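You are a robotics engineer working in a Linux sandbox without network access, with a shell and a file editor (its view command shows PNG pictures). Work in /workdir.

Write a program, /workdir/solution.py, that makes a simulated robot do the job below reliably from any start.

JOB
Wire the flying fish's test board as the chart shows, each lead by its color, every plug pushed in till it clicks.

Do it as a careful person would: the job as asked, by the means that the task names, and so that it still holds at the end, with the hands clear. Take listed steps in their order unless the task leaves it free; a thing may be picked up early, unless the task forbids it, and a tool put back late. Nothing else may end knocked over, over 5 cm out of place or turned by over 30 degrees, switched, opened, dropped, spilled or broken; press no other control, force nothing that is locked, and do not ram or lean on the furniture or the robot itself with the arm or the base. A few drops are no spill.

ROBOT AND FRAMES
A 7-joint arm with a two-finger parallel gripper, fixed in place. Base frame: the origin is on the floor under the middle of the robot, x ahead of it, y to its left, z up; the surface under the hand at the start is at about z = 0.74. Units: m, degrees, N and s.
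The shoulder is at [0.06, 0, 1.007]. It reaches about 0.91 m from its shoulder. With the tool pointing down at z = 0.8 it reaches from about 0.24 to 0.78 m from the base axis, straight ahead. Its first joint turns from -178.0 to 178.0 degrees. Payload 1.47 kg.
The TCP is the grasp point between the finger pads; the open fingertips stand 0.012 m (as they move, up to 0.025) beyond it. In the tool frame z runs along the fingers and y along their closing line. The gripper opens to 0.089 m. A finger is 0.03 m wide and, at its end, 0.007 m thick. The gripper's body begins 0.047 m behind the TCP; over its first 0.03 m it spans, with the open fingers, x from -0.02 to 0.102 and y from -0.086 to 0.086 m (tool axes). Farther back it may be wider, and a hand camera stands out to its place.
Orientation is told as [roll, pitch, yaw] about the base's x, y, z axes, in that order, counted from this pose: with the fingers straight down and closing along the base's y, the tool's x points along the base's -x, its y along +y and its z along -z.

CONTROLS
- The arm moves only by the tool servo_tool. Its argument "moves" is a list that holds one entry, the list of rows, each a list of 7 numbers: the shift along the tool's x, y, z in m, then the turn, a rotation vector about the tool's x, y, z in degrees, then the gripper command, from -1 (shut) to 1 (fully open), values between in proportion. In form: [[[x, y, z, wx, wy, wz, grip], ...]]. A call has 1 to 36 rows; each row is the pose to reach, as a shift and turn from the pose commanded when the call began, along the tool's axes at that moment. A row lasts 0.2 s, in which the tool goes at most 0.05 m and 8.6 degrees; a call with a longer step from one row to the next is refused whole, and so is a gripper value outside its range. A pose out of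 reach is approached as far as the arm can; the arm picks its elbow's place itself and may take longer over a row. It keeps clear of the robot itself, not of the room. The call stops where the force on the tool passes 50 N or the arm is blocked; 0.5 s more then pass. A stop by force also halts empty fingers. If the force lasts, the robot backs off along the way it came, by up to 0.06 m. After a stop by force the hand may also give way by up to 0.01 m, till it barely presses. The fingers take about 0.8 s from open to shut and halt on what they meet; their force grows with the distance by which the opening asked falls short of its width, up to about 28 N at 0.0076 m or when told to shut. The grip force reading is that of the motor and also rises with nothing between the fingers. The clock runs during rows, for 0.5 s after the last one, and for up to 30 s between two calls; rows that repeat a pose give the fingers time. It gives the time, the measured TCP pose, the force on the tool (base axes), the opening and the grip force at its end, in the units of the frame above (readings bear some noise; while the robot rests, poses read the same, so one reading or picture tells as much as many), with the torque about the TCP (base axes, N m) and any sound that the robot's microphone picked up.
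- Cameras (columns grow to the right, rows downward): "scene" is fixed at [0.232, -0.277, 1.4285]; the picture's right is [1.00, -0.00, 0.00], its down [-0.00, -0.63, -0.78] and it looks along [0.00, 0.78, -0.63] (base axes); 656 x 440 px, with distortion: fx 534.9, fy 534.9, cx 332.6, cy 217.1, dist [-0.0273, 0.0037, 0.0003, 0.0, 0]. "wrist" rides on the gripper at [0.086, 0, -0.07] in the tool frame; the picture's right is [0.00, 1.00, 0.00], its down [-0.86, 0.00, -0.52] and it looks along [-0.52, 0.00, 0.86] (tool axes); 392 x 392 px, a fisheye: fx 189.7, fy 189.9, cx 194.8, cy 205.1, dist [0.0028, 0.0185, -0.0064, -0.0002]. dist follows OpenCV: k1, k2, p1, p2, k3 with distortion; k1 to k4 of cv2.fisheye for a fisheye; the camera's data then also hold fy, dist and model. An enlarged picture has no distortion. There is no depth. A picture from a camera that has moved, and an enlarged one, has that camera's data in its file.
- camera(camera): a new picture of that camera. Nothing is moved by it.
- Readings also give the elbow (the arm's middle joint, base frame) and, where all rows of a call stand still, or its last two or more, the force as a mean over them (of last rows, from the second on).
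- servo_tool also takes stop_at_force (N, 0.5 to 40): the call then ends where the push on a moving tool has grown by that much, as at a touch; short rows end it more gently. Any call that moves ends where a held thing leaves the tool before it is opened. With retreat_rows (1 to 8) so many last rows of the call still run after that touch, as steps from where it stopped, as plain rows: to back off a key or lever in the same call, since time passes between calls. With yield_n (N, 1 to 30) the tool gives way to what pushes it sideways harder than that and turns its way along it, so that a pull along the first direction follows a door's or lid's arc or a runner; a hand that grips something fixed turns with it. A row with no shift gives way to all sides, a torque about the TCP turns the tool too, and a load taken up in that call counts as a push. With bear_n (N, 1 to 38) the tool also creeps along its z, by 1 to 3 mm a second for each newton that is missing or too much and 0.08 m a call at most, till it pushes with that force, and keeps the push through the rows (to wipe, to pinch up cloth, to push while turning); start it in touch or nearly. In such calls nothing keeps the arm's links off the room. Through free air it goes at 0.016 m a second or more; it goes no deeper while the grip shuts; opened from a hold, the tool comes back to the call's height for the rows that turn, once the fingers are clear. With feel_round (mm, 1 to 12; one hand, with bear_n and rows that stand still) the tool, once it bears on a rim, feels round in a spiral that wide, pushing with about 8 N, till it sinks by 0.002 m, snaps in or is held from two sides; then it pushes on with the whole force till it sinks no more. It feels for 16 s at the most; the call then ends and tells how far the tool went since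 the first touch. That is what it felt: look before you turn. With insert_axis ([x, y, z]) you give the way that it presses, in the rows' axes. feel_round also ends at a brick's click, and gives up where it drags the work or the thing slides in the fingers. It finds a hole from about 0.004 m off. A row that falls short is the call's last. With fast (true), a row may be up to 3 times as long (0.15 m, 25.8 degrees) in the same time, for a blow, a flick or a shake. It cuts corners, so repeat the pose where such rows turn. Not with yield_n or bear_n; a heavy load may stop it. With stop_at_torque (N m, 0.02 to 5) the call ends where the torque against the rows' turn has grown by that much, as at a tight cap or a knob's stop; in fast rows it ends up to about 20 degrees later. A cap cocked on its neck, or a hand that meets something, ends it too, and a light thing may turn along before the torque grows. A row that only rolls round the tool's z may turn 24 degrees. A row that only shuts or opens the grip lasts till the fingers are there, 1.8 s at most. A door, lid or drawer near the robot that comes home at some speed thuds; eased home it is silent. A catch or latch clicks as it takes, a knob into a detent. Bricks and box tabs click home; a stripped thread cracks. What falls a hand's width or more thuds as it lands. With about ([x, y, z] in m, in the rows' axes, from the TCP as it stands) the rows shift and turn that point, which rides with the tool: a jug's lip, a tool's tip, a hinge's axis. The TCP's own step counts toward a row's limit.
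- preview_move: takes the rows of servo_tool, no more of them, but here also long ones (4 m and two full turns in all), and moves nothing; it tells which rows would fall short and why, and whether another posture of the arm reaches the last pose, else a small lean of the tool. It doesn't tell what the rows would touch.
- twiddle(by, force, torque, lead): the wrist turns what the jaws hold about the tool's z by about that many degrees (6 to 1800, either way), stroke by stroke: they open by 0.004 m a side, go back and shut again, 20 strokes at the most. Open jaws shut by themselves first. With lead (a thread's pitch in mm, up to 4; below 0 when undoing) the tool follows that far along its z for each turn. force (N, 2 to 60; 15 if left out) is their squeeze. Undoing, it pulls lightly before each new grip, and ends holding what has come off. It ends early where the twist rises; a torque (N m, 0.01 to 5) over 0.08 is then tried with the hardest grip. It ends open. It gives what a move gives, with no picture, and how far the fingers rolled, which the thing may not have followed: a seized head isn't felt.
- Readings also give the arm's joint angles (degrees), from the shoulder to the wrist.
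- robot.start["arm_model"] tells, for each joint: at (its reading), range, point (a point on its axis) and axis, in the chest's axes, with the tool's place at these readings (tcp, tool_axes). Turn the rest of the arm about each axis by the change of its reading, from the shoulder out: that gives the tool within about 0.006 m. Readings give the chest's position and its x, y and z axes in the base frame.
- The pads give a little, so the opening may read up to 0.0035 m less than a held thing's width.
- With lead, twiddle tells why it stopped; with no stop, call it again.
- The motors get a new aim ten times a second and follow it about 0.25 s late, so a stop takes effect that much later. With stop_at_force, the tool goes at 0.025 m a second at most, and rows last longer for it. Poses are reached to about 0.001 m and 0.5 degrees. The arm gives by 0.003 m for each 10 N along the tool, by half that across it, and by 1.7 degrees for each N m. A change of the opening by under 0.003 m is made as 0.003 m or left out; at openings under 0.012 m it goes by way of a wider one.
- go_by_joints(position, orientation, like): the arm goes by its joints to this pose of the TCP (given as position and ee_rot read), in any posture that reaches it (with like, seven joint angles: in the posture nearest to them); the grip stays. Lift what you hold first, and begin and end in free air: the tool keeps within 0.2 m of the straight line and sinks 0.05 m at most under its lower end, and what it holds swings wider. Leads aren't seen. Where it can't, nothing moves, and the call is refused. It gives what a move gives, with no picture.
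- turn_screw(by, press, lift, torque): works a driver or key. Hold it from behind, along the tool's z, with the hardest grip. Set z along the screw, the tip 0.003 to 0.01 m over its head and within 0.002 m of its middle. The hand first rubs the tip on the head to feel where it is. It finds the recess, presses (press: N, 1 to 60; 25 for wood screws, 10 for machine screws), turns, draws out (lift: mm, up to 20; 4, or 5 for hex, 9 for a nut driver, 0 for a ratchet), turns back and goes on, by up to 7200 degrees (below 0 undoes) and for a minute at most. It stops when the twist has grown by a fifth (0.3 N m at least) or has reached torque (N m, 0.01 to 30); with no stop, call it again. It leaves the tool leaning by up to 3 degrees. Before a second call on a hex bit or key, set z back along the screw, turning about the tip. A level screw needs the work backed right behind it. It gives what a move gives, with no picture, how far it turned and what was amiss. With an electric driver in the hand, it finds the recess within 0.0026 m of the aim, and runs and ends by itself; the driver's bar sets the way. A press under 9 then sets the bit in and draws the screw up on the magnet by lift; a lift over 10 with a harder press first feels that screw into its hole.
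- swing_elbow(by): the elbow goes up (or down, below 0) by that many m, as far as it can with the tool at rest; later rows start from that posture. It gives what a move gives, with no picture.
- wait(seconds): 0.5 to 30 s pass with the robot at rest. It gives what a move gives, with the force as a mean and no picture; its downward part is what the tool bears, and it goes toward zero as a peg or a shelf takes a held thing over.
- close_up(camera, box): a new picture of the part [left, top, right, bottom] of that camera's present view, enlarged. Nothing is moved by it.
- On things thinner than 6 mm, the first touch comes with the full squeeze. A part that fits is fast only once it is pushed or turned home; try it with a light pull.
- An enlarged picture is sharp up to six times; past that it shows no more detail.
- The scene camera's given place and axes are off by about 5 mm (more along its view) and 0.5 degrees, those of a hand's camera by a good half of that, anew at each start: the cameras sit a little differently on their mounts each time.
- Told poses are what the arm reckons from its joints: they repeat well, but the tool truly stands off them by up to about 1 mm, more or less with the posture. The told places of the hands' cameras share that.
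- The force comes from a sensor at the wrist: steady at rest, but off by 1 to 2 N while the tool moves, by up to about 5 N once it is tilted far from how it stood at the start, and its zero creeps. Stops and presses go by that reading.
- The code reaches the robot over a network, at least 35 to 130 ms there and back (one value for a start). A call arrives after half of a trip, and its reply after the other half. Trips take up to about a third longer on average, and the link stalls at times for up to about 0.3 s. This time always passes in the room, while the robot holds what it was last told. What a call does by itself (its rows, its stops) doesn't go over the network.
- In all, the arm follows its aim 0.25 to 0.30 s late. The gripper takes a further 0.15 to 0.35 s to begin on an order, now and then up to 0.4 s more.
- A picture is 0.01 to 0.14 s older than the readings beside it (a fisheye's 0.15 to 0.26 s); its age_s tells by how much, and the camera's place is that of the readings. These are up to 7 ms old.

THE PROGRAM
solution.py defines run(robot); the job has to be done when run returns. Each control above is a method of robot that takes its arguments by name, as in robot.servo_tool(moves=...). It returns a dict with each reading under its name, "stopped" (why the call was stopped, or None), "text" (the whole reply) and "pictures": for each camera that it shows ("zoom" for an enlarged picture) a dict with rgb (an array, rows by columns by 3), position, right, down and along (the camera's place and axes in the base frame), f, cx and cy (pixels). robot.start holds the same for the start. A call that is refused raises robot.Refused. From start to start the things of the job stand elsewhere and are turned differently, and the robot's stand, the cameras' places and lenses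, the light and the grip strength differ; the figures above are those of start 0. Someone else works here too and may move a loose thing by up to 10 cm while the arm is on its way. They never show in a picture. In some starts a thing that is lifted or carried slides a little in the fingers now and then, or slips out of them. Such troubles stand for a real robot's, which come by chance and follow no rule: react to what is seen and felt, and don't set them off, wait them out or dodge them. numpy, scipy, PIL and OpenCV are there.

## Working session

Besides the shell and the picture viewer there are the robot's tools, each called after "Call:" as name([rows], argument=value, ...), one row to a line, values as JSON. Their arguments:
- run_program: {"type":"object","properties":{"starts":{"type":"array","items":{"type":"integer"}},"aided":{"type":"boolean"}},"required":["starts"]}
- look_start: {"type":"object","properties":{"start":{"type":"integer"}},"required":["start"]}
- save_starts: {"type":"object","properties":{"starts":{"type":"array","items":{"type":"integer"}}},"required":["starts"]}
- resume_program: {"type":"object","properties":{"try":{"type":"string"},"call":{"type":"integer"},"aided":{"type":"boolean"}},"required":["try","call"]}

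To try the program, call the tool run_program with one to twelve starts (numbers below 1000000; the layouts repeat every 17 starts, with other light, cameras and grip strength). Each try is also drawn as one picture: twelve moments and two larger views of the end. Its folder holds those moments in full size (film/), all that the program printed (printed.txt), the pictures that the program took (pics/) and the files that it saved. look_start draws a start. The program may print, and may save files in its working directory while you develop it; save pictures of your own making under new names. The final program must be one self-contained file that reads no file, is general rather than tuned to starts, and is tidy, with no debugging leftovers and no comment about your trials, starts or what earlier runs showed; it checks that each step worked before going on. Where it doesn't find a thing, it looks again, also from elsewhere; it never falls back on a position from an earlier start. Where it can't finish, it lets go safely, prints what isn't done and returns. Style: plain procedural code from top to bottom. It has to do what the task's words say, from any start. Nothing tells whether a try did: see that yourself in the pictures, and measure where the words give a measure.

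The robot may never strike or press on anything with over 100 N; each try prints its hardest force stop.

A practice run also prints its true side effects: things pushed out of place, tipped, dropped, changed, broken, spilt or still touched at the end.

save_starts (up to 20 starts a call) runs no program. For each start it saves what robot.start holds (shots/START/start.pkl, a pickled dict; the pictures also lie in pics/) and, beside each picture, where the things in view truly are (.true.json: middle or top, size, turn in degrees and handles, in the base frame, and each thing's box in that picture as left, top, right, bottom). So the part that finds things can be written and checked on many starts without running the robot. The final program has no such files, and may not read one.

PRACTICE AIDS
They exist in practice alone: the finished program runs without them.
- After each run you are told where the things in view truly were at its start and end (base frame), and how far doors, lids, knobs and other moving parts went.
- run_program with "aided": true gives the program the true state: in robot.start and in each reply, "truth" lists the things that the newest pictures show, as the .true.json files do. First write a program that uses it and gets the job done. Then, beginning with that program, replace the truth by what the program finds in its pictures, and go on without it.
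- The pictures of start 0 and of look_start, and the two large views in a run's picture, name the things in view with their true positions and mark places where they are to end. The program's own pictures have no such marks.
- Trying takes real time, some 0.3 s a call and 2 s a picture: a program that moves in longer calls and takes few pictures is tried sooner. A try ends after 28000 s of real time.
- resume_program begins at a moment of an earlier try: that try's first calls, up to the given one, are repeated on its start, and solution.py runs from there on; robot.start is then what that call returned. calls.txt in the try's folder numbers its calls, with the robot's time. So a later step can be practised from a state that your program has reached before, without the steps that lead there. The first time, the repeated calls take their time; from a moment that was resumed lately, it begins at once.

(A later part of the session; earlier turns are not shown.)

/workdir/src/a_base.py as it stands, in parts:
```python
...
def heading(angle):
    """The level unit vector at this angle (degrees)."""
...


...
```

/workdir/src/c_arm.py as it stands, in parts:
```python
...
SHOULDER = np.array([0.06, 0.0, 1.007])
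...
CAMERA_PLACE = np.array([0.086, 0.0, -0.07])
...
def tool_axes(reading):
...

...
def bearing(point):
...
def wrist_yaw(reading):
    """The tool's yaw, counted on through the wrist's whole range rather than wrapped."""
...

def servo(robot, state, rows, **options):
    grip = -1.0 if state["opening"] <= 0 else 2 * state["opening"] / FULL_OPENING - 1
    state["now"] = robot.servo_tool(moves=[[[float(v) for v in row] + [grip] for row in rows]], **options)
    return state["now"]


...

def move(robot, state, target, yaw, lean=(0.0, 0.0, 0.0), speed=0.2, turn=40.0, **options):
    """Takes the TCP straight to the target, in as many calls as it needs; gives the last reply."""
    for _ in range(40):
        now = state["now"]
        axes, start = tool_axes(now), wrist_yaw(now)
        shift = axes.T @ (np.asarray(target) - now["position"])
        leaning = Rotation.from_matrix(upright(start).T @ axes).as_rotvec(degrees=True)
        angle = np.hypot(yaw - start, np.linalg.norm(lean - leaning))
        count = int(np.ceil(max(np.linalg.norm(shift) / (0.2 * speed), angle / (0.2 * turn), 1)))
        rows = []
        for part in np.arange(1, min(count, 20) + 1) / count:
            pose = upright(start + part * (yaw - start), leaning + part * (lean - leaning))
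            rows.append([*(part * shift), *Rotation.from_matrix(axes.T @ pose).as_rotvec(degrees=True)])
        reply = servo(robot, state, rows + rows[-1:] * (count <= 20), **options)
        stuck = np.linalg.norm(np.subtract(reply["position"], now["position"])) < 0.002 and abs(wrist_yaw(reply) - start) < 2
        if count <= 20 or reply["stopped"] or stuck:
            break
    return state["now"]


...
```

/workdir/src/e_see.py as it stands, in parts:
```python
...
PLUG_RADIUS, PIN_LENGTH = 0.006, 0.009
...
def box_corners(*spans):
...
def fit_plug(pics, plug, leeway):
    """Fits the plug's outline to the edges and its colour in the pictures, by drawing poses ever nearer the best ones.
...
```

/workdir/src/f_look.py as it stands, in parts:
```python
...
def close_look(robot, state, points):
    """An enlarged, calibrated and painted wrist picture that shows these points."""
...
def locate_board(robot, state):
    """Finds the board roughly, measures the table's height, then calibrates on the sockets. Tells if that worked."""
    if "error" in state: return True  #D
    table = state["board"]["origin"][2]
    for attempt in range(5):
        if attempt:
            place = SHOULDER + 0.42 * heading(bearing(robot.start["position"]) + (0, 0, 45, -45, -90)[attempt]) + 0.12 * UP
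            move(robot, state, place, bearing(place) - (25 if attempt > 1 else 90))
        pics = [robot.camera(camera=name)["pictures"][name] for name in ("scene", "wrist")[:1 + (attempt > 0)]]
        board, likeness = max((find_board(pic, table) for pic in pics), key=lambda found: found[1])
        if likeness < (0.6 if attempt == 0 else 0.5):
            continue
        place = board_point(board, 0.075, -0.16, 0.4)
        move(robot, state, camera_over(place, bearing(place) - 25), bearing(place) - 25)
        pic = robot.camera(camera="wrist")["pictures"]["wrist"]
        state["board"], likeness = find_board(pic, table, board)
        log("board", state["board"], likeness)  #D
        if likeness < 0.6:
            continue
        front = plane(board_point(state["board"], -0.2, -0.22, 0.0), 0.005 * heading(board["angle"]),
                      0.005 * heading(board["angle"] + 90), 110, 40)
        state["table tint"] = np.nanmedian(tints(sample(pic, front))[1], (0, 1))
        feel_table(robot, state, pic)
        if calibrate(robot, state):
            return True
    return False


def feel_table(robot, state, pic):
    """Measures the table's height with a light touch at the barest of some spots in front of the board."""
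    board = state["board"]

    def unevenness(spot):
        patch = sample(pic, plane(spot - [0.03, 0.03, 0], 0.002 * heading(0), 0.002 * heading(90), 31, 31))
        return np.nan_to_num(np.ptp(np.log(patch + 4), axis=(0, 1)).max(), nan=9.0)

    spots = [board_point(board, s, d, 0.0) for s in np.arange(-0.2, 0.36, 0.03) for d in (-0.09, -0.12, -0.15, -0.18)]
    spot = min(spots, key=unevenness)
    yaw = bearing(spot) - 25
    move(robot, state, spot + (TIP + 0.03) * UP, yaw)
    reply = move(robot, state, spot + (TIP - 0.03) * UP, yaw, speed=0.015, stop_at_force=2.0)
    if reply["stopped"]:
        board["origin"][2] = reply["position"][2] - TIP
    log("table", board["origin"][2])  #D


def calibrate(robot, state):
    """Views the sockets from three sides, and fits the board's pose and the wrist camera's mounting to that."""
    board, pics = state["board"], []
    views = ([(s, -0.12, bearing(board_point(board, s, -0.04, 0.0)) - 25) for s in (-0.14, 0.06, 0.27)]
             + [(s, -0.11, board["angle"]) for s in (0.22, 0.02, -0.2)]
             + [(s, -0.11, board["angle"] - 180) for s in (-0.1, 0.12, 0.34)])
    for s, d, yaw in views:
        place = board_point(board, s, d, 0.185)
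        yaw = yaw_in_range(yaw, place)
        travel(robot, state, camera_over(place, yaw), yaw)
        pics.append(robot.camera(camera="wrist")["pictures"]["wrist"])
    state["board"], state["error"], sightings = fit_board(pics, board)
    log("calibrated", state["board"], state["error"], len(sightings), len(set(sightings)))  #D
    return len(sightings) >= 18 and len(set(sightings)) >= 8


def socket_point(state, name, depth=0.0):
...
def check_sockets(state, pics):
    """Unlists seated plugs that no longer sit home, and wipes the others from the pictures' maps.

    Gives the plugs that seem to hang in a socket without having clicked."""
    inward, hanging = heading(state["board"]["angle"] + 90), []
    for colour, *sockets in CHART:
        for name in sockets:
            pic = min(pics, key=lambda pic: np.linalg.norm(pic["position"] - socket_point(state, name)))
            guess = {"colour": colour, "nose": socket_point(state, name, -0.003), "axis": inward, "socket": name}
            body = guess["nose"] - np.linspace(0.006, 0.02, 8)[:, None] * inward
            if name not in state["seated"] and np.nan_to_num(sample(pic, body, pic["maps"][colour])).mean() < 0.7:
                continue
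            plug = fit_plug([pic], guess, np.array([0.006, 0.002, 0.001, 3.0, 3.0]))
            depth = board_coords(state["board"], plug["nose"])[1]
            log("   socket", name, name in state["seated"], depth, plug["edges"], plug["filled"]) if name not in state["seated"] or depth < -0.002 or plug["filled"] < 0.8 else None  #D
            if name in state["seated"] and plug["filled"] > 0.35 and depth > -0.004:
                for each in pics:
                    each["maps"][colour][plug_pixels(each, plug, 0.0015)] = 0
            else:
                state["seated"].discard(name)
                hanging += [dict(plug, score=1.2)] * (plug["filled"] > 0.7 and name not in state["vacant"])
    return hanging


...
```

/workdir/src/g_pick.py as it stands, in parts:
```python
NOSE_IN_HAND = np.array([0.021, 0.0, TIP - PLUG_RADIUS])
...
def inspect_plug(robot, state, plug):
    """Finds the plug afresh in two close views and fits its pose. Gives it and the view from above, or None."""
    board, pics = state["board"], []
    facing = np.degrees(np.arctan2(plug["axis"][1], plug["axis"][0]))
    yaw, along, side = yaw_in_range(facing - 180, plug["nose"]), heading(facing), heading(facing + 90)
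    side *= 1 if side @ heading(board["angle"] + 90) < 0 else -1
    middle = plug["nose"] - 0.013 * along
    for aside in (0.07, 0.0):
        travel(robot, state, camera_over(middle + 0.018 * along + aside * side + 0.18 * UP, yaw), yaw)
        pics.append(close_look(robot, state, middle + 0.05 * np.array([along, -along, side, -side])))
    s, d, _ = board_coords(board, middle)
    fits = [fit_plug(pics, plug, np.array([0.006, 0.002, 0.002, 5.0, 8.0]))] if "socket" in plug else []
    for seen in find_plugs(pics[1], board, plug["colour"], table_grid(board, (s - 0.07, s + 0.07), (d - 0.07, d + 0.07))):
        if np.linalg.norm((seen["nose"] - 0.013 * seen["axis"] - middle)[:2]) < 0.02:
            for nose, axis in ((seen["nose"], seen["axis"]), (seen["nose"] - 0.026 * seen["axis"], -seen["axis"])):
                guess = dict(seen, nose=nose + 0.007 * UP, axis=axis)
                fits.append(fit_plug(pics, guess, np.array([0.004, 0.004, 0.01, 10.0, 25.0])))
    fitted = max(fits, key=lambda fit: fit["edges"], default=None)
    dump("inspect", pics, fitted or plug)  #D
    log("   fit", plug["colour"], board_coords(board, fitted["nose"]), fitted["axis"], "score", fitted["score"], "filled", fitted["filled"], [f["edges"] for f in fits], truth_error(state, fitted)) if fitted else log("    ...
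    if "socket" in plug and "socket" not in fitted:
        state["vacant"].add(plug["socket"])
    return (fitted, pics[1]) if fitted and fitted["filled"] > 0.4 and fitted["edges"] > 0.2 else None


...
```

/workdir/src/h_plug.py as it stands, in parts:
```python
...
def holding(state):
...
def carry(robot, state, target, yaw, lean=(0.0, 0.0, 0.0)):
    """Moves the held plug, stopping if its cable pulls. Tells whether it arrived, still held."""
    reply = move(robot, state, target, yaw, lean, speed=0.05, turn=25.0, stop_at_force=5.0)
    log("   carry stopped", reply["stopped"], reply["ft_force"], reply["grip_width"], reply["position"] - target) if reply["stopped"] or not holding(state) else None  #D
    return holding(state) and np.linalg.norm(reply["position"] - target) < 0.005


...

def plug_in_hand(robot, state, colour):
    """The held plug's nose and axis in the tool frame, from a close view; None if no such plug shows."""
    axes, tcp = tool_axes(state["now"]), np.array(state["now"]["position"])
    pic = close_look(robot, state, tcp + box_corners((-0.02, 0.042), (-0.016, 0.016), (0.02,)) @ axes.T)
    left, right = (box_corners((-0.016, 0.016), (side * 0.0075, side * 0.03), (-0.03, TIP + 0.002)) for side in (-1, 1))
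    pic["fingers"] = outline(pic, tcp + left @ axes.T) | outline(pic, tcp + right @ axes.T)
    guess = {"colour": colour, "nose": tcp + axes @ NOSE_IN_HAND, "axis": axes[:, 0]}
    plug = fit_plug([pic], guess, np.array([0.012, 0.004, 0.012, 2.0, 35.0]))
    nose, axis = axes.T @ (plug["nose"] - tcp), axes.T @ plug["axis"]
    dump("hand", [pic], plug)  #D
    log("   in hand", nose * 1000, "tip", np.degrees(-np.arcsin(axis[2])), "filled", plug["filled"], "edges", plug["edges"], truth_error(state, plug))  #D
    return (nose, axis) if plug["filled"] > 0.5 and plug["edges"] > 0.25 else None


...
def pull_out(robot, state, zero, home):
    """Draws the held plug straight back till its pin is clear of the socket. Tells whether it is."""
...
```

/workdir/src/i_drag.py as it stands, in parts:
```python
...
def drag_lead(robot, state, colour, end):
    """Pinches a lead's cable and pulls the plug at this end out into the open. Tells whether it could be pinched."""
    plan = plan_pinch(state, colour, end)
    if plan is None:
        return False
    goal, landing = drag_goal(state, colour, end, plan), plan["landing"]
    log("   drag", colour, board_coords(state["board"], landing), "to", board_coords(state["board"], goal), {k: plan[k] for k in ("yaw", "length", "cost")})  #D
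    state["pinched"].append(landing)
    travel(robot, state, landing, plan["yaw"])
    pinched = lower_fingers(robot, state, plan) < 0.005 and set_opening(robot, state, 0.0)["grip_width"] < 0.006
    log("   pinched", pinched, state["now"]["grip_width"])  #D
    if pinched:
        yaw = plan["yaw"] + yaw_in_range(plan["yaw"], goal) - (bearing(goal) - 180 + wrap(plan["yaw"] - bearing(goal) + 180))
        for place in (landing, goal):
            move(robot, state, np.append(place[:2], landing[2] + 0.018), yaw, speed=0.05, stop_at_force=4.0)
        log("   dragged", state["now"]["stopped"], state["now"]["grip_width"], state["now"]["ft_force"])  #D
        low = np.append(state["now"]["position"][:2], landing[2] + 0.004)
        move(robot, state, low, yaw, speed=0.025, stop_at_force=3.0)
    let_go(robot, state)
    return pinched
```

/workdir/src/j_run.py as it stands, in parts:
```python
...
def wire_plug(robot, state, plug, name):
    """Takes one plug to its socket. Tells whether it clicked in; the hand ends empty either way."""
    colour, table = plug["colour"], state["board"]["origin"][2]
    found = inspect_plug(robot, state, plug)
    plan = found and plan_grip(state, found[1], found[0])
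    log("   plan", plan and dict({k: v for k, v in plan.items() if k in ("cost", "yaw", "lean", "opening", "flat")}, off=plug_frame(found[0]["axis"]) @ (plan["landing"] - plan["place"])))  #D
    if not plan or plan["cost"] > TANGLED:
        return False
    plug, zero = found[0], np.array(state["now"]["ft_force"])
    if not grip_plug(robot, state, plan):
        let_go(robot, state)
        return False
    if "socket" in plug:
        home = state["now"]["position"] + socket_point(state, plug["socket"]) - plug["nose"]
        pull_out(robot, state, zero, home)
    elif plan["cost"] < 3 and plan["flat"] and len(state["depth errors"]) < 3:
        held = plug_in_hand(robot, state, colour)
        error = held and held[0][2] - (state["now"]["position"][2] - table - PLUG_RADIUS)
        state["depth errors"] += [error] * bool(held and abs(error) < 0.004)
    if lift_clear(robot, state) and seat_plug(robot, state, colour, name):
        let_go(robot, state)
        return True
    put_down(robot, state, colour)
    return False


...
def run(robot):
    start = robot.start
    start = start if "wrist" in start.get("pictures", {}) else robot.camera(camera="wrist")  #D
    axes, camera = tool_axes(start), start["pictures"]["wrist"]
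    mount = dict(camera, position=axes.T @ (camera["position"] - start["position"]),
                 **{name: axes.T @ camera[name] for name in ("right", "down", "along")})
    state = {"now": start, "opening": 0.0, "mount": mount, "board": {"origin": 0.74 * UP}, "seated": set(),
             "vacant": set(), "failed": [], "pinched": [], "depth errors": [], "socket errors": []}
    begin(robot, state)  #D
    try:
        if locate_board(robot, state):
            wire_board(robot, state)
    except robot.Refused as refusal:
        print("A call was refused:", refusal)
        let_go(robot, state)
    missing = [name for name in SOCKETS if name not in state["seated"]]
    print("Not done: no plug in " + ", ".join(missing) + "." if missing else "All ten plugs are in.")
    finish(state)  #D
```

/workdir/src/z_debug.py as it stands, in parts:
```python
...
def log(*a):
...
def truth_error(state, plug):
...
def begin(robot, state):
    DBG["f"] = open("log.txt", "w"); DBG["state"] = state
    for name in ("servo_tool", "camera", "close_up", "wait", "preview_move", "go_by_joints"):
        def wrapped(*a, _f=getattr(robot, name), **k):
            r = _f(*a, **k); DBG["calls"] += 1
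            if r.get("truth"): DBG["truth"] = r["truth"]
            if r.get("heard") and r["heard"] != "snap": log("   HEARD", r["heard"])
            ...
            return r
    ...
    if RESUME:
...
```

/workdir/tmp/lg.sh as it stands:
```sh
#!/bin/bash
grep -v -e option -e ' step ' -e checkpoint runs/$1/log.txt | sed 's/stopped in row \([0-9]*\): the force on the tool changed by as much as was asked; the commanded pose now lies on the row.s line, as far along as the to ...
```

```bash
cd /workdir && nproc && free -g | head -2; tmp/lg.sh 014_start2 200 | grep -v -e found -e 'socket [A-Z 0-9]* True' -e width -e ' down ' | cut -c7- | sed 's/score [0-9.]* //; s/filled 1.000 //' | head -100
```

```text
2
               total        used        free      shared  buff/cache   available
Mem:               3           0           3           0           0           3
c3   board {origin:[0.3412 0.5900 0.740], angle:-45.1} 0.777
c5   table 0.739
c25  calibrated {origin:[0.3397 0.5862 0.739], angle:-45.0} [-0.0007 0.0025 0.0007 -0.0001 -0.0036 0.0001] 43 10
c31  TAKE black RECEIVER PWR 7.5
c35     fit black [-0.0509 -0.0479 0.0053] [-0.3430 0.939 -0.0119] [0.6267 0.3566] err [-0.0023 -0.0009 -0.0017] tilt 90
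c35     plan {cost:7.5, yaw:-69.9, lean:[-5 0.0000 0.0000], opening:0.0220, flat:True, off:[0.0000 0.0000 0.0000]}
c44     in hand [21.7 1.221 23.9] tip -5.0 edges 0.4406 err [-0.0010 -0.0014 -0.0029] tilt 90
c62     CLICK RECEIVER PWR [-0.6322 -0.855 -1.868]
c70  TAKE black SWITCH OUT 2.3
c74     fit black [-0.0748 -0.0973 0.0068] [-0.3618 0.932 -0.0147] [0.5468 0.3170] err [-0.0020 -0.0003 -0.0001] tilt 90
c74     plan {cost:2.0, yaw:-68.8, lean:[0 0.0000 0.0000], opening:0.0195, flat:True, off:[0.0000 0.0013 0.0000]}
c80     in hand [21.1 1.063 20.8] tip -0.6963 filled 0.974 edges 0.4722 err [-0.0027 -0.0015 -0.0016] tilt 90
c83     in hand [22.5 1.918 19.5] tip 0.0381 edges 0.5450 err [-0.0004 -0.0023 -0.0009] tilt 90
c91     no click SWITCH OUT
c97     in hand [22.4 1.765 19.8] tip 0.6492 edges 0.5302 err [-0.0004 -0.0020 -0.0009] tilt 91
c112    CLICK SWITCH OUT [-0.5452 0.0563 -0.1425]
c120 TAKE blue RECEIVER 2 15.0
c124    fit blue [0.0592 -0.0324 0.0062] [0.808 -0.5884 -0.0285] [0.4179 0.2576] err [-0.0004 -0.0007 -0.0005] tilt 90
c124    plan {cost:15.0, yaw:-216.1, lean:[10 0.0000 0.0000], opening:0.0220, flat:True, off:[0.0000 0.0000 0.0000]}
c133    in hand [22.3 1.939 21.6] tip 1.295 edges 0.5865 err [0.0004 -0.0022 -0.0000] tilt 91
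c152    CLICK RECEIVER 2 [-0.6583 0.853 0.2745]
c160 TAKE red BATTERY 0.0000
c164    fit red [-0.1126 -0.1714 0.0063] [0.892 -0.4515 -0.0199] [0.4795 0.2793] err [-0.0001 -0.0012 -0.0005] tilt 90
c164    plan {cost:0.0000, yaw:-206.8, lean:[0 0.0000 0.0000], opening:0.0220, flat:True, off:[0.0000 0.0000 0.0000]}
c170    in hand [20.7 1.187 20.8] tip -1.115 edges 0.3856 err [0.0005 -0.0008 -0.0011] tilt 90
c173    in hand [19.6 1.985 19.5] tip 0.930 edges 0.5252 err [-0.0011 -0.0022 -0.0015] tilt 91
c195    CLICK BATTERY [-0.5812 -0.0641 0.0344]
c203 TAKE red SWITCH IN 0.726
c207    fit red [-0.0945 -0.2253 0.0056] [0.6780 -0.734 -0.0338] [0.5255 0.3111] err [0.0001 0.0001 -0.0010] tilt 90
c207    plan {cost:0.0000, yaw:-227.3, lean:[0 0.0000 0.0000], opening:0.0220, flat:True, off:[0.0000 0.0000 0.0000]}
c213    in hand [22.9 0.723 18.7] tip 0.932 edges 0.3634 err [0.0016 -0.0010 -0.0000] tilt 90
c216    in hand [21.6 2.1 19.0] tip 0.903 edges 0.5609 err [0.0003 -0.0020 -0.0002] tilt 90
c234    CLICK SWITCH IN [-0.4766 -0.1155 0.6386]
c242 TAKE yellow POD 13.2
c246    fit yellow [0.2170 -0.1207 0.0060] [-0.703 0.711 -0.0326] [0.4990 0.2829] err [-0.0023 -0.0001 -0.0008] tilt 90
c246    plan {cost:15.1, yaw:-45.3, lean:[0 0.0000 0.0000], opening:0.0195, flat:True, off:[0.0300 0.0013 0.0010]}
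c252    slid [0.0001 0.0002 -0.0006] False [-0.5000 0.4000 -0.2000]
c256    in hand [22.3 1.435 20.0] tip -0.0377 edges 0.5770 err [-0.0005 -0.0014 -0.0013] tilt 90
c274    CLICK POD [-0.709 0.0204 0.2628]
c282 TAKE yellow RECEIVER 1 15.0
c286    fit yellow [0.2166 -0.1749 0.0068] [-0.6896 0.724 -0.0311] [0.4695 0.2843] err [-0.0019 -0.0008 0.0001] tilt 90
c286    plan {cost:16.9, yaw:-46.4, lean:[0 0.0000 0.0000], opening:0.0195, flat:True, off:[0.0360 0.0012 0.0011]}
c292    slid [-0.0003 -0.0004 -0.0006] False [-0.6000 0.4000 0.0000]
c297    in hand [21.8 1.754 20.2] tip -0.1044 edges 0.5521 err [-0.0013 -0.0017 -0.0014] tilt 91
c313    CLICK RECEIVER 1 [-0.6805 -0.3884 0.3821]
c321 TAKE blue TAIL 46.0
c321    drag blue [0.1010 -0.0550 0.0250] to [-0.0100 -0.1300 0.0060] {yaw:-85.0, length:0.0720, cost:-0.6291}
c327    pinched True 0.0021
c329    dragged TOUCH2 0.0021 [1.400 0.6000 -2.0]
c339 TAKE green RECEIVER 3 0.0000
c343    fit green [0.3371 -0.1333 0.0074] [0.3505 -0.937 -0.0009] [0.4490 0.2456] err [0.0003 -0.0002 0.0003] tilt 90
c343    plan {cost:0.0000, yaw:-249.5, lean:[0 0.0000 0.0000], opening:0.0220, flat:True, off:[0.0000 0.0000 0.0000]}
c352    in hand [20.0 2.0 21.2] tip -0.855 edges 0.4531 err [-0.0013 -0.0019 -0.0027] tilt 90
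c369    CLICK RECEIVER 3 [-0.6360 -1.083 -0.834]
c377 TAKE blue TAIL 46.0
c377    drag blue [0.1040 -0.0750 0.0250] to [0.0200 -0.1500 0.0060] {yaw:-105.0, length:0.0340, cost:-0.775}
c383    pinched True 0.0021
c385    dragged TOUCH3 0.0021 [1.500 1.500 -0.800]
c395 TAKE green LAMP 19.2
c400    fit green [0.1495 -0.1283 0.0056] [-0.4606 -0.887 -0.0310] [0.4167 0.2330] err [-0.0007 0.0009 -0.0011] tilt 90
c400    plan {cost:18.5, yaw:-297.4, lean:[0 0.0000 0.0000], opening:0.0195, flat:True, off:[-0.0160 0.0013 -0.0005]}
c407    slid [-0.0008 -0.0012 -0.0007] False [-0.3000 -0.1000 0.1000]
c412    in hand [30.9 1.863 19.3] tip 1.518 edges 0.6660 err [-0.0004 -0.0016 -0.0008] tilt 90
c429    CLICK LAMP [-0.756 0.891 0.916]
c437 TAKE blue TAIL 46.0
c437    drag blue [0.0760 -0.1340 0.0250] to [0.0100 -0.1800 0.0060] {yaw:-105.0, length:0.0570, cost:-0.4929}
c443    pinched True 0.0021
c445    dragged None 0.0021 [0.1000 0.2000 -0.2000]
c455 TAKE blue TAIL 46.0
c455    drag blue [0.0040 -0.1390 0.0250] to [-0.0700 -0.1900 0.0060] {yaw:-105.0, length:0.0590, cost:-0.888}
c461    pinched True 0.0000
c463    dragged None 0.0000 [0.0000 0.2000 -0.1000]
c473 TAKE blue TAIL 17.0
c477    fit blue [0.0493 -0.1449 0.0132] [-0.1324 -0.976 0.1729] [0.4529 0.2342] err [-0.0005 -0.0001 -0.0002] tilt 99
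c477    plan {cost:34.5, yaw:-277.7, lean:[0 0.0000 0.0000], opening:0.0220, flat:True, off:[-0.0158 -0.0000 0.0028]}
c484    slid [-0.0001 -0.0000 0.0004] False [0.0000 -0.2000 0.0000]
c489    in hand [33.0 1.190 30.6] tip -11.1 edges 0.3875 err [-0.0032 -0.0014 -0.0085] tilt 89
c504    no click TAIL
c515    in hand [26.2 0.1809 16.9] tip 19.6 filled 0.4316 edges 0.2366 err [-0.0075 -0.0009 -0.0090] tilt 146
c520    FAILED
c527 TAKE blue TAIL 0.0000
c531    fit blue [0.2529 -0.1047 0.0078] [0.953 0.3000 -0.0314] [0.4113 0.2553] err [-0.0005 -0.0018 0.0001] tilt 90
c531    plan {cost:0.0000, yaw:-162.5, lean:[0 0.0000 0.0000], opening:0.0220, flat:True, off:[0.0000 0.0000 0.0000]}
c539    in hand [19.7 1.682 20.9] tip -1.044 edges 0.5550 err [-0.0014 -0.0013 -0.0025] tilt 90
c555    CLICK TAIL [-0.733 -0.2314 0.0304]
```

```bash
cd /workdir && python3 - <<'E'
import re
def sub(fn, a, b):
    s=open(fn).read(); assert s.count(a)==1, (fn, a, s.count(a)); open(fn,'w').write(s.replace(a,b))

sub('src/c_arm.py', '''def move(robot, state, target,''', '''def raise_elbow(robot, state):
    """Brings the elbow back up where it has strayed to one side. Tells whether it moved."""
    elbow = np.array(state["now"]["elbow"])
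    if abs((elbow - SHOULDER) @ heading(bearing(state["now"]["position"]) + 90)) > 0.055:
        state["now"] = robot.swing_elbow(by=0.2)
        log("   swung", state["now"]["joint angles"], state["now"]["elbow"] - elbow)  #D
    return np.linalg.norm(state["now"]["elbow"] - elbow) > 0.01


def move(robot, state, target,''')
sub('src/c_arm.py', '''        stuck = np.linalg.norm(np.subtract(reply["position"], now["position"])) < 0.002 and abs(wrist_yaw(reply) - start) < 2
        if count <= 20 or reply["stopped"] or stuck:
            break
    return state["now"]
''', '''        if reply["stopped"]:
            break
        swung = not options and raise_elbow(robot, state)
        log("   SHORT", np.subtract(reply["position"], target), wrist_yaw(reply) - yaw, reply["joint angles"]) if count <= 20 and not is_at(reply, target, yaw) else None  #D
        if is_at(reply, target, yaw) or is_at(reply, now["position"], start) and not swung:
            break
    return state["now"]


def haul(robot, state, target, yaw, lean=(0.0, 0.0, 0.0)):
    """Moves with a lead in the fingers, through brief snags but not against a taut cable. Tells whether it arrived."""
    for _ in range(6):
        start, width = state["now"], state["now"]["grip_width"]
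        reply = move(robot, state, target, yaw, lean, speed=0.05, turn=25.0, stop_at_force=6.0)
        log("   haul stopped", reply["stopped"], reply["ft_force"], reply["grip_width"], np.subtract(reply["position"], target)) if reply["stopped"] else None  #D
        headway = np.linalg.norm(np.subtract(reply["position"], start["position"])) > 0.004
        if not reply["stopped"] or not headway or reply["grip_width"] < width - 0.003:
            break
    return np.linalg.norm(np.subtract(reply["position"], target)) < 0.005
''')
sub('src/c_arm.py', '''def servo(robot, state, rows''', '''def is_at(reading, place, yaw):
    return np.linalg.norm(np.subtract(reading["position"], place)) < 0.004 and abs(wrist_yaw(reading) - yaw) < 2


def servo(robot, state, rows''')
sub('src/f_look.py', '''    table = state["board"]["origin"][2]
    for attempt''', '''    table = state["board"]["origin"][2]
    raise_elbow(robot, state)
    for attempt''')
sub('src/f_look.py', '''                hanging += [dict(plug, score=1.2)] * (plug["filled"] > 0.7 and name not in state["vacant"])
''', '''                if plug["filled"] > 0.7 and name not in state["vacant"]:
                    hanging.append(dict(plug, score=1.2))
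''')
sub('src/g_pick.py', '''    if "socket" in plug and "socket" not in fitted:
        state["vacant"].add(plug["socket"])
    return (fitted, pics[1]) if fitted and fitted["filled"] > 0.4 and fitted["edges"] > 0.2 else None
''', '''    sure = fitted is not None and fitted["filled"] > 0.4 and fitted["edges"] > 0.2
    if "socket" in plug and not (sure and "socket" in fitted):
        state["vacant"].add(plug["socket"])
    return (fitted, pics[1]) if sure else None
''')
sub('src/h_plug.py', '''    """Moves the held plug, stopping if its cable pulls. Tells whether it arrived, still held."""
    reply = move(robot, state, target, yaw, lean, speed=0.05, turn=25.0, stop_at_force=5.0)
    log("   carry stopped", reply["stopped"], reply["ft_force"], reply["grip_width"], reply["position"] - target) if reply["stopped"] or not holding(state) else None  #D
    return holding(state) and np.linalg.norm(reply["position"] - target) < 0.005
''', '''    """Moves the held plug. Tells whether it arrived, still held."""
    return haul(robot, state, target, yaw, lean) and holding(state)
''')
sub('src/h_plug.py', '''def plug_in_hand(robot, state, colour):
    """The held plug's nose and axis in the tool frame, from a close view; None if no such plug shows."""
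    axes, tcp = tool_axes(state["now"]), np.array(state["now"]["position"])
    pic = close_look(robot, state, tcp + box_corners((-0.02, 0.042), (-0.016, 0.016), (0.02,)) @ axes.T)''',
'''def plug_in_hand(robot, state, colour):
    """The held plug's nose and axis in the tool frame, from a close view; None if no such plug shows.

    One view tells distance poorly, so the depth at which the plug was gripped counts too, as long as it agrees."""
    axes, tcp = tool_axes(state["now"]), np.array(state["now"]["position"])
    pic = close_look(robot, state, tcp + box_corners((-0.02, 0.048), (-0.016, 0.016), (0.02,)) @ axes.T)''')
sub('src/h_plug.py', '''    guess = {"colour": colour, "nose": tcp + axes @ NOSE_IN_HAND, "axis": axes[:, 0]}
    plug = fit_plug([pic], guess, np.array([0.012, 0.004, 0.012, 2.0, 35.0]))
    nose, axis = axes.T @ (plug["nose"] - tcp), axes.T @ plug["axis"]
''', '''    guess = {"colour": colour, "nose": tcp + axes @ (NOSE_IN_HAND + [0.003, 0.0, 0.0]), "axis": axes[:, 0]}
    plug = fit_plug([pic], guess, np.array([0.015, 0.004, 0.012, 2.0, 35.0]))
    nose, axis = axes.T @ (plug["nose"] - tcp), axes.T @ plug["axis"]
    ray, gap = nose - CAMERA_PLACE, state["grip depth"] - (nose[2] - 0.016 * axis[2])
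    if abs(gap) < 0.003:
        nose += 0.7 * gap * ray / ray[2]
''')
sub('src/h_plug.py', '''"edges", plug["edges"], truth_error(state, plug))''', '''"edges", plug["edges"], "gap", gap * 1000, truth_error(state, plug))''')
sub('src/h_plug.py', '''            return False
        held = plug_in_hand(robot, state, colour)
        if held is None:
            return False
        nose = held[0] * [1, 0, 1] - [0, 0, np.median(state["depth errors"] or [0.0])]
        tip = np.degrees(np.arcsin(held[1][2]))
''', '''            return False
        raise_elbow(robot, state)
        held = plug_in_hand(robot, state, colour)
        if held is None or held[0][0] > 0.032:
            return False
        nose, tip = held[0] * [1, 0, 1], np.degrees(np.arcsin(held[1][2]))
''')
sub('src/i_drag.py', '''            move(robot, state, np.append(place[:2], landing[2] + 0.018), yaw, speed=0.05, stop_at_force=4.0)
''', '''            haul(robot, state, np.append(place[:2], landing[2] + 0.018), yaw)
''')
sub('src/j_run.py', '''    if "socket" in plug:
        home = state["now"]["position"] + socket_point(state, plug["socket"]) - plug["nose"]
        pull_out(robot, state, zero, home)
    elif plan["cost"] < 3 and plan["flat"] and len(state["depth errors"]) < 3:
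        held = plug_in_hand(robot, state, colour)
        error = held and held[0][2] - (state["now"]["position"][2] - table - PLUG_RADIUS)
        state["depth errors"] += [error] * bool(held and abs(error) < 0.004)
''', '''    height = (plug["nose"] - 0.016 * plug["axis"])[2]
    state["grip depth"] = state["now"]["position"][2] - (height if height > table + 0.0085 else table + PLUG_RADIUS)
    if "socket" in plug:
        home = state["now"]["position"] + socket_point(state, plug["socket"]) - plug["nose"]
        pull_out(robot, state, zero, home)
''')
sub('src/j_run.py', '''"pinched": [], "depth errors": [], ''', '''"pinched": [], ''')
sub('src/z_debug.py', '''"preview_move", "go_by_joints"''', '''"preview_move", "go_by_joints", "swing_elbow"''')
E
grep -n "\] \* " src/*.py | grep -v '#D' | cut -c1-170; ./build.sh; tmp/lg.sh 014_start11 170 | grep -v -e found -e 'socket [A-Z 0-9]* True' -e width -e ' down ' | cut -c7- | sed 's/score [0-9.]* //; s/filled 1.000 //' | head -70
```

```text
src/a_base.py:45:            scale = scale * (1 + pic["dist"][0] * r2 + pic["dist"][1] * r2 * r2)
src/a_base.py:46:    return np.stack([pic["cx"] + pic["f"] * x * scale, pic["cy"] + pic.get("fy", pic["f"]) * y * scale], -1)
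src/a_base.py:61:    return origin + np.arange(columns)[None, :, None] * across + np.arange(rows)[:, None, None] * downward
src/c_arm.py:48:    return servo(robot, state, [[0.0] * 6])
src/c_arm.py:73:        reply = servo(robot, state, rows + rows[-1:] * (count <= 20), **options)
src/d_cal.py:43:                          f_scale=0.5, x_scale=[1e-3, 1e-3, 0.1] + [1e-3] * 6).x
src/e_see.py:80:    back = np.array([heading(a) for a in angles])[turned] * 13
src/e_see.py:111:                normals.append(outward[0] * axis + outward[1] * hand)
src/f_look.py:123:            body = guess["nose"] - np.linspace(0.006, 0.02, 8)[:, None] * inward
src/g_pick.py:116:        move(robot, state, landing - 0.004 * plan["flat"] * outward, yaw, lean, speed=0.012, stop_at_force=2.0)
src/g_pick.py:129:        for goal in [place + plan["overshoot"]] * int(plan["overshoot"].any()) + [place]:
src/h_plug.py:101:        nose, tip = held[0] * [1, 0, 1], np.degrees(np.arcsin(held[1][2]))
c3   board {origin:[0.3449 0.5895 0.740], angle:-45.1} 0.794
c5   table 0.740
c25  calibrated {origin:[0.3411 0.5857 0.740], angle:-45.2} [-0.0007 0.0002 -0.0018 -0.0036 -0.0003 0.0015] 36 10
c31  TAKE black RECEIVER PWR 0.0000
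c35     fit black [-0.1667 -0.0713 0.0061] [-0.978 0.2091 -0.0105] [0.4746 0.2800] err [-0.0026 -0.0004 0.0000] tilt 90
c35     plan {cost:0.0000, yaw:-12.1, lean:[0 0.0000 0.0000], opening:0.0220, flat:True, off:[0.0000 0.0000 0.0000]}
c41     in hand [20.9 -0.729 20.8] tip -0.822 edges 0.4360 err [-0.0028 0.0000 -0.0008] tilt 90
c46     in hand [21.4 0.909 19.8] tip 0.6033 edges 0.5343 err [-0.0009 -0.0014 -0.0002] tilt 90
c62     CLICK RECEIVER PWR [-1.710 -1.226 0.839]
c70  TAKE black SWITCH OUT 0.0000
c74     fit black [-0.1231 -0.1093 0.0045] [-0.6198 0.785 -0.0116] [0.4909 0.2750] err [-0.0022 -0.0013 -0.0015] tilt 90
c74     plan {cost:0.0000, yaw:-51.7, lean:[0 0.0000 0.0000], opening:0.0220, flat:True, off:[0.0000 0.0000 0.0000]}
c80     in hand [20.3 -0.2993 20.5] tip -0.1814 edges 0.4960 err [-0.0022 -0.0002 -0.0008] tilt 90
c83     in hand [21.2 0.984 20.6] tip -0.2373 edges 0.4809 err [-0.0017 -0.0011 -0.0006] tilt 90
c100    CLICK SWITCH OUT [-1.552 -1.584 -0.0650]
c108 TAKE yellow RECEIVER 1 0.0000
c112    fit yellow [0.2197 -0.1424 0.0061] [-0.841 0.5399 -0.0353] [0.4439 0.2478] err [-0.0028 -0.0005 0.0003] tilt 90
c112    plan {cost:0.0000, yaw:-32.7, lean:[0 0.0000 0.0000], opening:0.0220, flat:True, off:[0.0000 0.0000 0.0000]}
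c118    in hand [22.3 -0.3789 19.0] tip 1.047 edges 0.4573 err [-0.0019 -0.0003 0.0000] tilt 90
c126    FAILED
c133 TAKE yellow RECEIVER 1 0.0000
c137    fit yellow [0.0871 -0.0813 0.0057] [0.2048 0.977 -0.0524] [0.3758 0.2367] err [-0.0017 -0.0022 0.0001] tilt 90
c137    plan {cost:0.0000, yaw:-101.8, lean:[0 0.0000 0.0000], opening:0.0220, flat:True, off:[0.0000 0.0000 0.0000]}
c145    in hand [20.8 0.959 19.9] tip 0.3575 edges 0.5280 err [-0.0013 -0.0012 -0.0006] tilt 90
c161    CLICK RECEIVER 1 [-1.759 -1.709 0.6427]
c169 TAKE yellow POD 34.6
c173    fit yellow [0.1885 -0.0669 0.0061] [0.5780 0.816 -0.0175] [0.5017 0.3097] err [-0.0008 -0.0034 0.0001] tilt 90
c173    plan {cost:85.1, yaw:-125.3, lean:[0 0.0000 0.0000], opening:0.0250, flat:True, off:[0.0000 -0.0015 0.0000]}
c173    FAILED
c179 TAKE yellow POD 56.0
c179    drag yellow [0.1950 -0.1250 0.0250] to [0.2600 -0.1600 0.0060] {yaw:-145.2, length:0.0330, cost:-0.2537}
c185    pinched True 0.0029
c187    dragged None 0.0029 [-0.4000 0.2000 -0.5000]
c197 TAKE yellow POD 0.0559
c201    fit yellow [0.2760 -0.1019 0.0071] [0.929 0.3692 -0.0323] [0.4276 0.2594] err [0.0003 -0.0023 0.0014] tilt 90
c201    plan {cost:0.0000, yaw:-158.3, lean:[0 0.0000 0.0000], opening:0.0220, flat:True, off:[0.0000 0.0000 0.0000]}
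c209    in hand [20.0 0.954 20.3] tip 0.2711 edges 0.4678 err [-0.0013 -0.0011 -0.0006] tilt 90
c224    CLICK POD [-1.584 0.3539 0.1276]
c232 TAKE blue RECEIVER 2 0.0000
c236    fit blue [0.1022 -0.1568 0.0071] [0.935 -0.3538 -0.0154] [0.3972 0.2266] err [0.0011 -0.0011 0.0012] tilt 90
c236    plan {cost:0.0000, yaw:-200.7, lean:[0 0.0000 0.0000], opening:0.0220, flat:True, off:[0.0000 0.0000 0.0000]}
c244    in hand [19.1 1.090 20.5] tip 0.5383 edges 0.4724 err [-0.0015 -0.0015 -0.0012] tilt 90
c259    CLICK RECEIVER 2 [-1.318 -1.743 -0.1871]
c267 TAKE blue TAIL 0.0000
c271    fit blue [0.1171 -0.2113 0.0066] [0.843 -0.5379 -0.0193] [0.4234 0.2595] err [0.0002 -0.0006 0.0007] tilt 90
c271    plan {cost:0.0000, yaw:-212.5, lean:[0 0.0000 0.0000], opening:0.0220, flat:True, off:[0.0000 0.0000 0.0000]}
c279    in hand [18.8 1.145 20.3] tip 0.4060 edges 0.4601 err [-0.0010 -0.0017 -0.0006] tilt 90
c296    CLICK TAIL [-1.394 -1.350 0.0234]
c304 TAKE red BATTERY 9.5
c308    fit red [-0.0437 -0.1516 0.0062] [0.725 -0.6884 -0.0221] [0.4182 0.2504] err [0.0007 0.0001 0.0003] tilt 90
c308    plan {cost:9.7, yaw:-223.5, lean:[0 0.0000 0.0000], opening:0.0195, flat:True, off:[0.0120 0.0012 0.0003]}
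c314    slid [0.0003 -0.0001 -0.0002] False [-0.2000 0.3000 0.0000]
c317    carry stopped TOUCH14 [2.2 -0.3000 -0.6000] 0.0125 [0.0144 -0.0425 -0.0009]
c322    FAILED
c329 TAKE red BATTERY 0.0000
c333    fit red [-0.1417 -0.0830 0.0035] [0.977 0.2111 -0.0176] [0.4110 0.2215] err [0.0007 -0.0003 -0.0025] tilt 90
c333    plan {cost:0.0000, yaw:-167.8, lean:[0 0.0000 0.0000], opening:0.0220, flat:True, off:[0.0000 0.0000 0.0000]}
c341    in hand [19.8 0.835 20.1] tip 0.2383 edges 0.5471 err [-0.0010 -0.0016 -0.0001] tilt 90
c364    CLICK BATTERY [-1.380 -2.2 0.4674]
```

Call:
run_program(starts=[4,11,0,1,3,5], aided=true)

```text
start 4: the program ran to its end; ended at 857 s after 553 calls; force stops 0; side effects: none; picture: runs/016_start4/film.png
truly, at the start (base frame, m): red lead middle [0.221, 0.491, 0.743]; red plug middle [0.306, 0.422, 0.746], turned -103.0 degrees; red plug middle [0.318, 0.474, 0.746], turned -103.0 degrees; black lead middle [0.341, 0.445, 0.743]; black plug middle [0.25, 0.503, 0.746], turned 39.0 degrees; black plug middle [0.292, 0.537, 0.746], turned 39.0 degrees; yellow lead middle [0.643, 0.238, 0.743]; yellow plug middle [0.543, 0.274, 0.746], turned 55.0 degrees; yellow plug middle [0.574, 0.319, 0.746], turned 55.0 degrees; blue lead middle [0.366, 0.38, 0.753]; blue plug middle [0.348, 0.351, 0.746], turned -167.0 degrees; blue plug middle [0.4, 0.364, 0.746], turned -167.0 degrees; green lead middle [0.612, 0.312, 0.743]; green plug middle [0.657, 0.222, 0.746], turned -147.0 degrees; green plug middle [0.703, 0.251, 0.746], turned -147.0 degrees
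truly, at the end (base frame, m): red lead middle [0.276, 0.564, 0.758]; red plug middle [0.385, 0.592, 0.774], turned -45.0 degrees; red plug middle [0.333, 0.644, 0.774], turned -45.0 degrees; black lead middle [0.385, 0.455, 0.756]; black plug middle [0.415, 0.562, 0.774], turned -45.0 degrees; black plug middle [0.471, 0.506, 0.774], turned -45.0 degrees; yellow lead middle [0.555, 0.397, 0.753]; yellow plug middle [0.499, 0.478, 0.774], turned 91.0 degrees; yellow plug middle [0.665, 0.312, 0.774], turned -47.0 degrees; blue lead middle [0.542, 0.384, 0.768]; blue plug middle [0.613, 0.365, 0.774], turned -45.0 degrees; blue plug middle [0.527, 0.45, 0.774], turned -47.0 degrees; green lead middle [0.603, 0.29, 0.757]; green plug middle [0.718, 0.259, 0.774], turned -45.0 degrees; green plug middle [0.556, 0.42, 0.774], turned 103.0 degrees
All ten plugs are in.
failed attempts 1 drags 8

start 11: the program ran to its end; ended at 1205 s after 767 calls; force stops 0; side effects: none; picture: runs/016_start11/film.png
truly, at the start (base frame, m): red lead middle [0.099, 0.571, 0.743]; red plug middle [0.155, 0.481, 0.746], turned -134.0 degrees; red plug middle [0.192, 0.52, 0.746], turned -134.0 degrees; black lead middle [0.274, 0.59, 0.743]; black plug middle [0.173, 0.598, 0.746], turned 78.0 degrees; black plug middle [0.184, 0.651, 0.746], turned 78.0 degrees; yellow lead middle [0.505, 0.291, 0.743]; yellow plug middle [0.404, 0.323, 0.746], turned 58.0 degrees; yellow plug middle [0.433, 0.369, 0.746], turned 58.0 degrees; blue lead middle [0.221, 0.456, 0.743]; blue plug middle [0.262, 0.363, 0.746], turned -118.0 degrees; blue plug middle [0.287, 0.41, 0.746], turned -118.0 degrees; green lead middle [0.486, 0.371, 0.743]; green plug middle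 [0.531, 0.274, 0.746], turned -141.0 degrees; green plug middle [0.573, 0.309, 0.746], turned -141.0 degrees
truly, at the end (base frame, m): red lead middle [0.161, 0.707, 0.754]; red plug middle [0.244, 0.663, 0.774], turned -46.0 degrees; red plug middle [0.192, 0.715, 0.774], turned -45.0 degrees; black lead middle [0.231, 0.534, 0.755]; black plug middle [0.274, 0.633, 0.773], turned -45.0 degrees; black plug middle [0.329, 0.577, 0.774], turned -45.0 degrees; yellow lead middle [0.387, 0.407, 0.757]; yellow plug middle [0.358, 0.549, 0.774], turned -44.0 degrees; yellow plug middle [0.524, 0.383, 0.774], turned -46.0 degrees; blue lead middle [0.35, 0.442, 0.761]; blue plug middle [0.471, 0.436, 0.774], turned -46.0 degrees; blue plug middle [0.386, 0.521, 0.774], turned -45.0 degrees; green lead middle [0.516, 0.341, 0.753]; green plug middle [0.577, 0.33, 0.774], turned -45.0 degrees; green plug middle [0.591, 0.311, 0.746], turned -144.0 degrees; wiring chart middle [0.571, 0.732, 0.873], turned -52.0 degrees
Not done: no plug in RECEIVER 3.
failed attempts 34 drags 2

start 0: the program ran to its end; ended at 2073 s after 1375 calls; force stops 0; side effects: tb blue lead is still touched; picture: runs/016_start0/film.png
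truly, at the start (base frame, m): red lead middle [0.0, 0.576, 0.743]; red plug middle [0.058, 0.487, 0.746], turned -132.0 degrees; red plug middle [0.094, 0.526, 0.746], turned -132.0 degrees; black lead middle [0.237, 0.484, 0.743]; black plug middle [0.158, 0.554, 0.746], turned 33.0 degrees; black plug middle [0.202, 0.584, 0.746], turned 31.0 degrees; yellow lead middle [0.404, 0.177, 0.743]; yellow plug middle [0.317, 0.238, 0.746], turned 41.0 degrees; yellow plug middle [0.358, 0.273, 0.746], turned 41.0 degrees; blue lead middle [0.184, 0.534, 0.743]; blue plug middle [0.265, 0.466, 0.746], turned -115.0 degrees; blue plug middle [0.288, 0.514, 0.746], turned -117.0 degrees; green lead middle [0.313, 0.444, 0.746]; green plug middle [0.308, 0.388, 0.746], turned -154.0 degrees; green plug middle [0.357, 0.412, 0.746], turned -154.0 degrees
truly, at the end (base frame, m): red lead middle [0.075, 0.619, 0.758]; red plug middle [0.173, 0.662, 0.774], turned -45.0 degrees; red plug middle [0.121, 0.715, 0.774], turned -45.0 degrees; black lead middle [0.234, 0.537, 0.774]; black plug middle [0.203, 0.632, 0.774], turned -43.0 degrees; black plug middle [0.259, 0.577, 0.774], turned 136.0 degrees; yellow lead middle [0.316, 0.408, 0.757]; yellow plug middle [0.287, 0.548, 0.774], turned -44.0 degrees; yellow plug middle [0.453, 0.383, 0.774], turned -46.0 degrees; blue lead middle [0.193, 0.448, 0.779]; blue plug middle [0.117, 0.348, 0.695], turned -157.0 degrees; blue plug middle [0.314, 0.519, 0.774], turned -45.0 degrees; green lead middle [0.389, 0.376, 0.768]; green plug middle [0.507, 0.33, 0.774], turned -45.0 degrees; green plug middle [0.344, 0.492, 0.774], turned -44.0 degrees; wiring chart middle [0.472, 0.781, 0.873], turned -53.0 degrees
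Not done: no plug in TAIL.
failed attempts 9 drags 27

start 1: the program ran to its end; ended at 1456 s after 970 calls; force stops 1, the hardest at 76 N; side effects: none; picture: runs/016_start1/film.png
truly, at the start (base frame, m): red lead middle [0.176, 0.449, 0.743]; red plug middle [0.198, 0.345, 0.746], turned -153.0 degrees; red plug middle [0.246, 0.369, 0.746], turned -153.0 degrees; black lead middle [0.411, 0.366, 0.743]; black plug middle [0.316, 0.414, 0.746], turned 49.0 degrees; black plug middle [0.352, 0.455, 0.746], turned 49.0 degrees; yellow lead middle [0.538, 0.025, 0.743]; yellow plug middle [0.469, 0.105, 0.746], turned 26.0 degrees; yellow plug middle [0.517, 0.129, 0.746], turned 26.0 degrees; blue lead middle [0.323, 0.263, 0.743]; blue plug middle [0.399, 0.188, 0.746], turned -120.0 degrees; blue plug middle [0.426, 0.235, 0.746], turned -120.0 degrees; green lead middle [0.479, 0.275, 0.743]; green plug middle [0.522, 0.203, 0.746], turned -155.0 degrees; green plug middle [0.571, 0.226, 0.746], turned -155.0 degrees; wiring chart middle [0.731, 0.515, 0.873], turned -45.0 degrees
truly, at the end (base frame, m): red lead middle [0.236, 0.559, 0.757]; red plug middle [0.315, 0.522, 0.774], turned -46.0 degrees; red plug middle [0.262, 0.574, 0.774], turned -45.0 degrees; black lead middle [0.297, 0.408, 0.758]; black plug middle [0.344, 0.492, 0.774], turned -45.0 degrees; black plug middle [0.4, 0.436, 0.774], turned -46.0 degrees; yellow lead middle [0.454, 0.267, 0.761]; blue lead middle [0.431, 0.267, 0.755]; green lead middle [0.513, 0.211, 0.756]
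Not done: no plug in RECEIVER PWR.
failed attempts 30 drags 1

start 3: the program ran to its end; ended at 643 s after 449 calls; force stops 0; side effects: none; picture: runs/016_start3/film.png
truly, at the start (base frame, m): red lead middle [0.204, 0.5, 0.743]; red plug middle [0.233, 0.398, 0.746], turned -150.0 degrees; red plug middle [0.28, 0.425, 0.746], turned -150.0 degrees; black lead middle [0.382, 0.422, 0.743]; black plug middle [0.305, 0.495, 0.746], turned 34.0 degrees; black plug middle [0.351, 0.523, 0.746], turned 32.0 degrees; yellow lead middle [0.581, 0.136, 0.743]; yellow plug middle [0.479, 0.164, 0.746], turned 60.0 degrees; yellow plug middle [0.506, 0.211, 0.746], turned 60.0 degrees; blue lead middle [0.371, 0.362, 0.743]; blue plug middle [0.405, 0.261, 0.746], turned -147.0 degrees; blue plug middle [0.45, 0.292, 0.746], turned -148.0 degrees; green lead middle [0.581, 0.288, 0.743]; green plug middle [0.594, 0.189, 0.746], turned -168.0 degrees; green plug middle [0.647, 0.2, 0.746], turned -168.0 degrees
truly, at the end (base frame, m): red lead middle [0.252, 0.513, 0.757]; red plug middle [0.35, 0.557, 0.774], turned -45.0 degrees; red plug middle [0.298, 0.609, 0.773], turned -45.0 degrees; black lead middle [0.348, 0.42, 0.759]; black plug middle [0.38, 0.526, 0.774], turned -43.0 degrees; black plug middle [0.435, 0.471, 0.774], turned -46.0 degrees; yellow lead middle [0.489, 0.308, 0.761]; yellow plug middle [0.464, 0.443, 0.774], turned -44.0 degrees; yellow plug middle [0.63, 0.277, 0.774], turned -45.0 degrees; blue lead middle [0.453, 0.322, 0.756]; blue plug middle [0.577, 0.33, 0.774], turned -46.0 degrees; blue plug middle [0.492, 0.415, 0.774], turned -47.0 degrees; green lead middle [0.54, 0.253, 0.757]; green plug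 middle [0.683, 0.224, 0.774], turned -45.0 degrees; green plug middle [0.521, 0.386, 0.774], turned -44.0 degrees
All ten plugs are in.
failed attempts 0 drags 2

start 5: the program ran to its end; ended at 640 s after 447 calls; force stops 0; side effects: none; picture: runs/016_start5/film.png
truly, at the start (base frame, m): red lead middle [0.08, 0.437, 0.743]; red plug middle [0.127, 0.335, 0.746], turned -147.0 degrees; red plug middle [0.156, 0.374, 0.746], turned -147.0 degrees; black lead middle [0.205, 0.462, 0.743]; black plug middle [0.107, 0.502, 0.746], turned 54.0 degrees; black plug middle [0.14, 0.545, 0.746], turned 53.0 degrees; yellow lead middle [0.389, 0.159, 0.743]; yellow plug middle [0.295, 0.207, 0.746], turned 48.0 degrees; yellow plug middle [0.331, 0.247, 0.746], turned 48.0 degrees; blue lead middle [0.179, 0.451, 0.743]; blue plug middle [0.267, 0.39, 0.746], turned -113.0 degrees; blue plug middle [0.285, 0.44, 0.746], turned -110.0 degrees; green lead middle [0.38, 0.319, 0.743]; green plug middle [0.404, 0.215, 0.746], turned -153.0 degrees; green plug middle [0.452, 0.24, 0.746], turned -153.0 degrees
truly, at the end (base frame, m): red lead middle [0.089, 0.634, 0.755]; red plug middle [0.173, 0.592, 0.774], turned -46.0 degrees; red plug middle [0.121, 0.644, 0.774], turned -45.0 degrees; black lead middle [0.2, 0.451, 0.759]; black plug middle [0.203, 0.563, 0.774], turned -44.0 degrees; black plug middle [0.258, 0.506, 0.774], turned -46.0 degrees; yellow lead middle [0.316, 0.341, 0.76]; yellow plug middle [0.288, 0.478, 0.774], turned -43.0 degrees; yellow plug middle [0.454, 0.312, 0.774], turned -45.0 degrees; blue lead middle [0.276, 0.359, 0.754]; blue plug middle [0.4, 0.365, 0.774], turned -46.0 degrees; blue plug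 middle [0.315, 0.45, 0.774], turned -45.0 degrees; green lead middle [0.366, 0.282, 0.757]; green plug middle [0.507, 0.259, 0.774], turned -46.0 degrees; green plug middle [0.344, 0.421, 0.774], turned -44.0 degrees
All ten plugs are in.
failed attempts 0 drags 1
```

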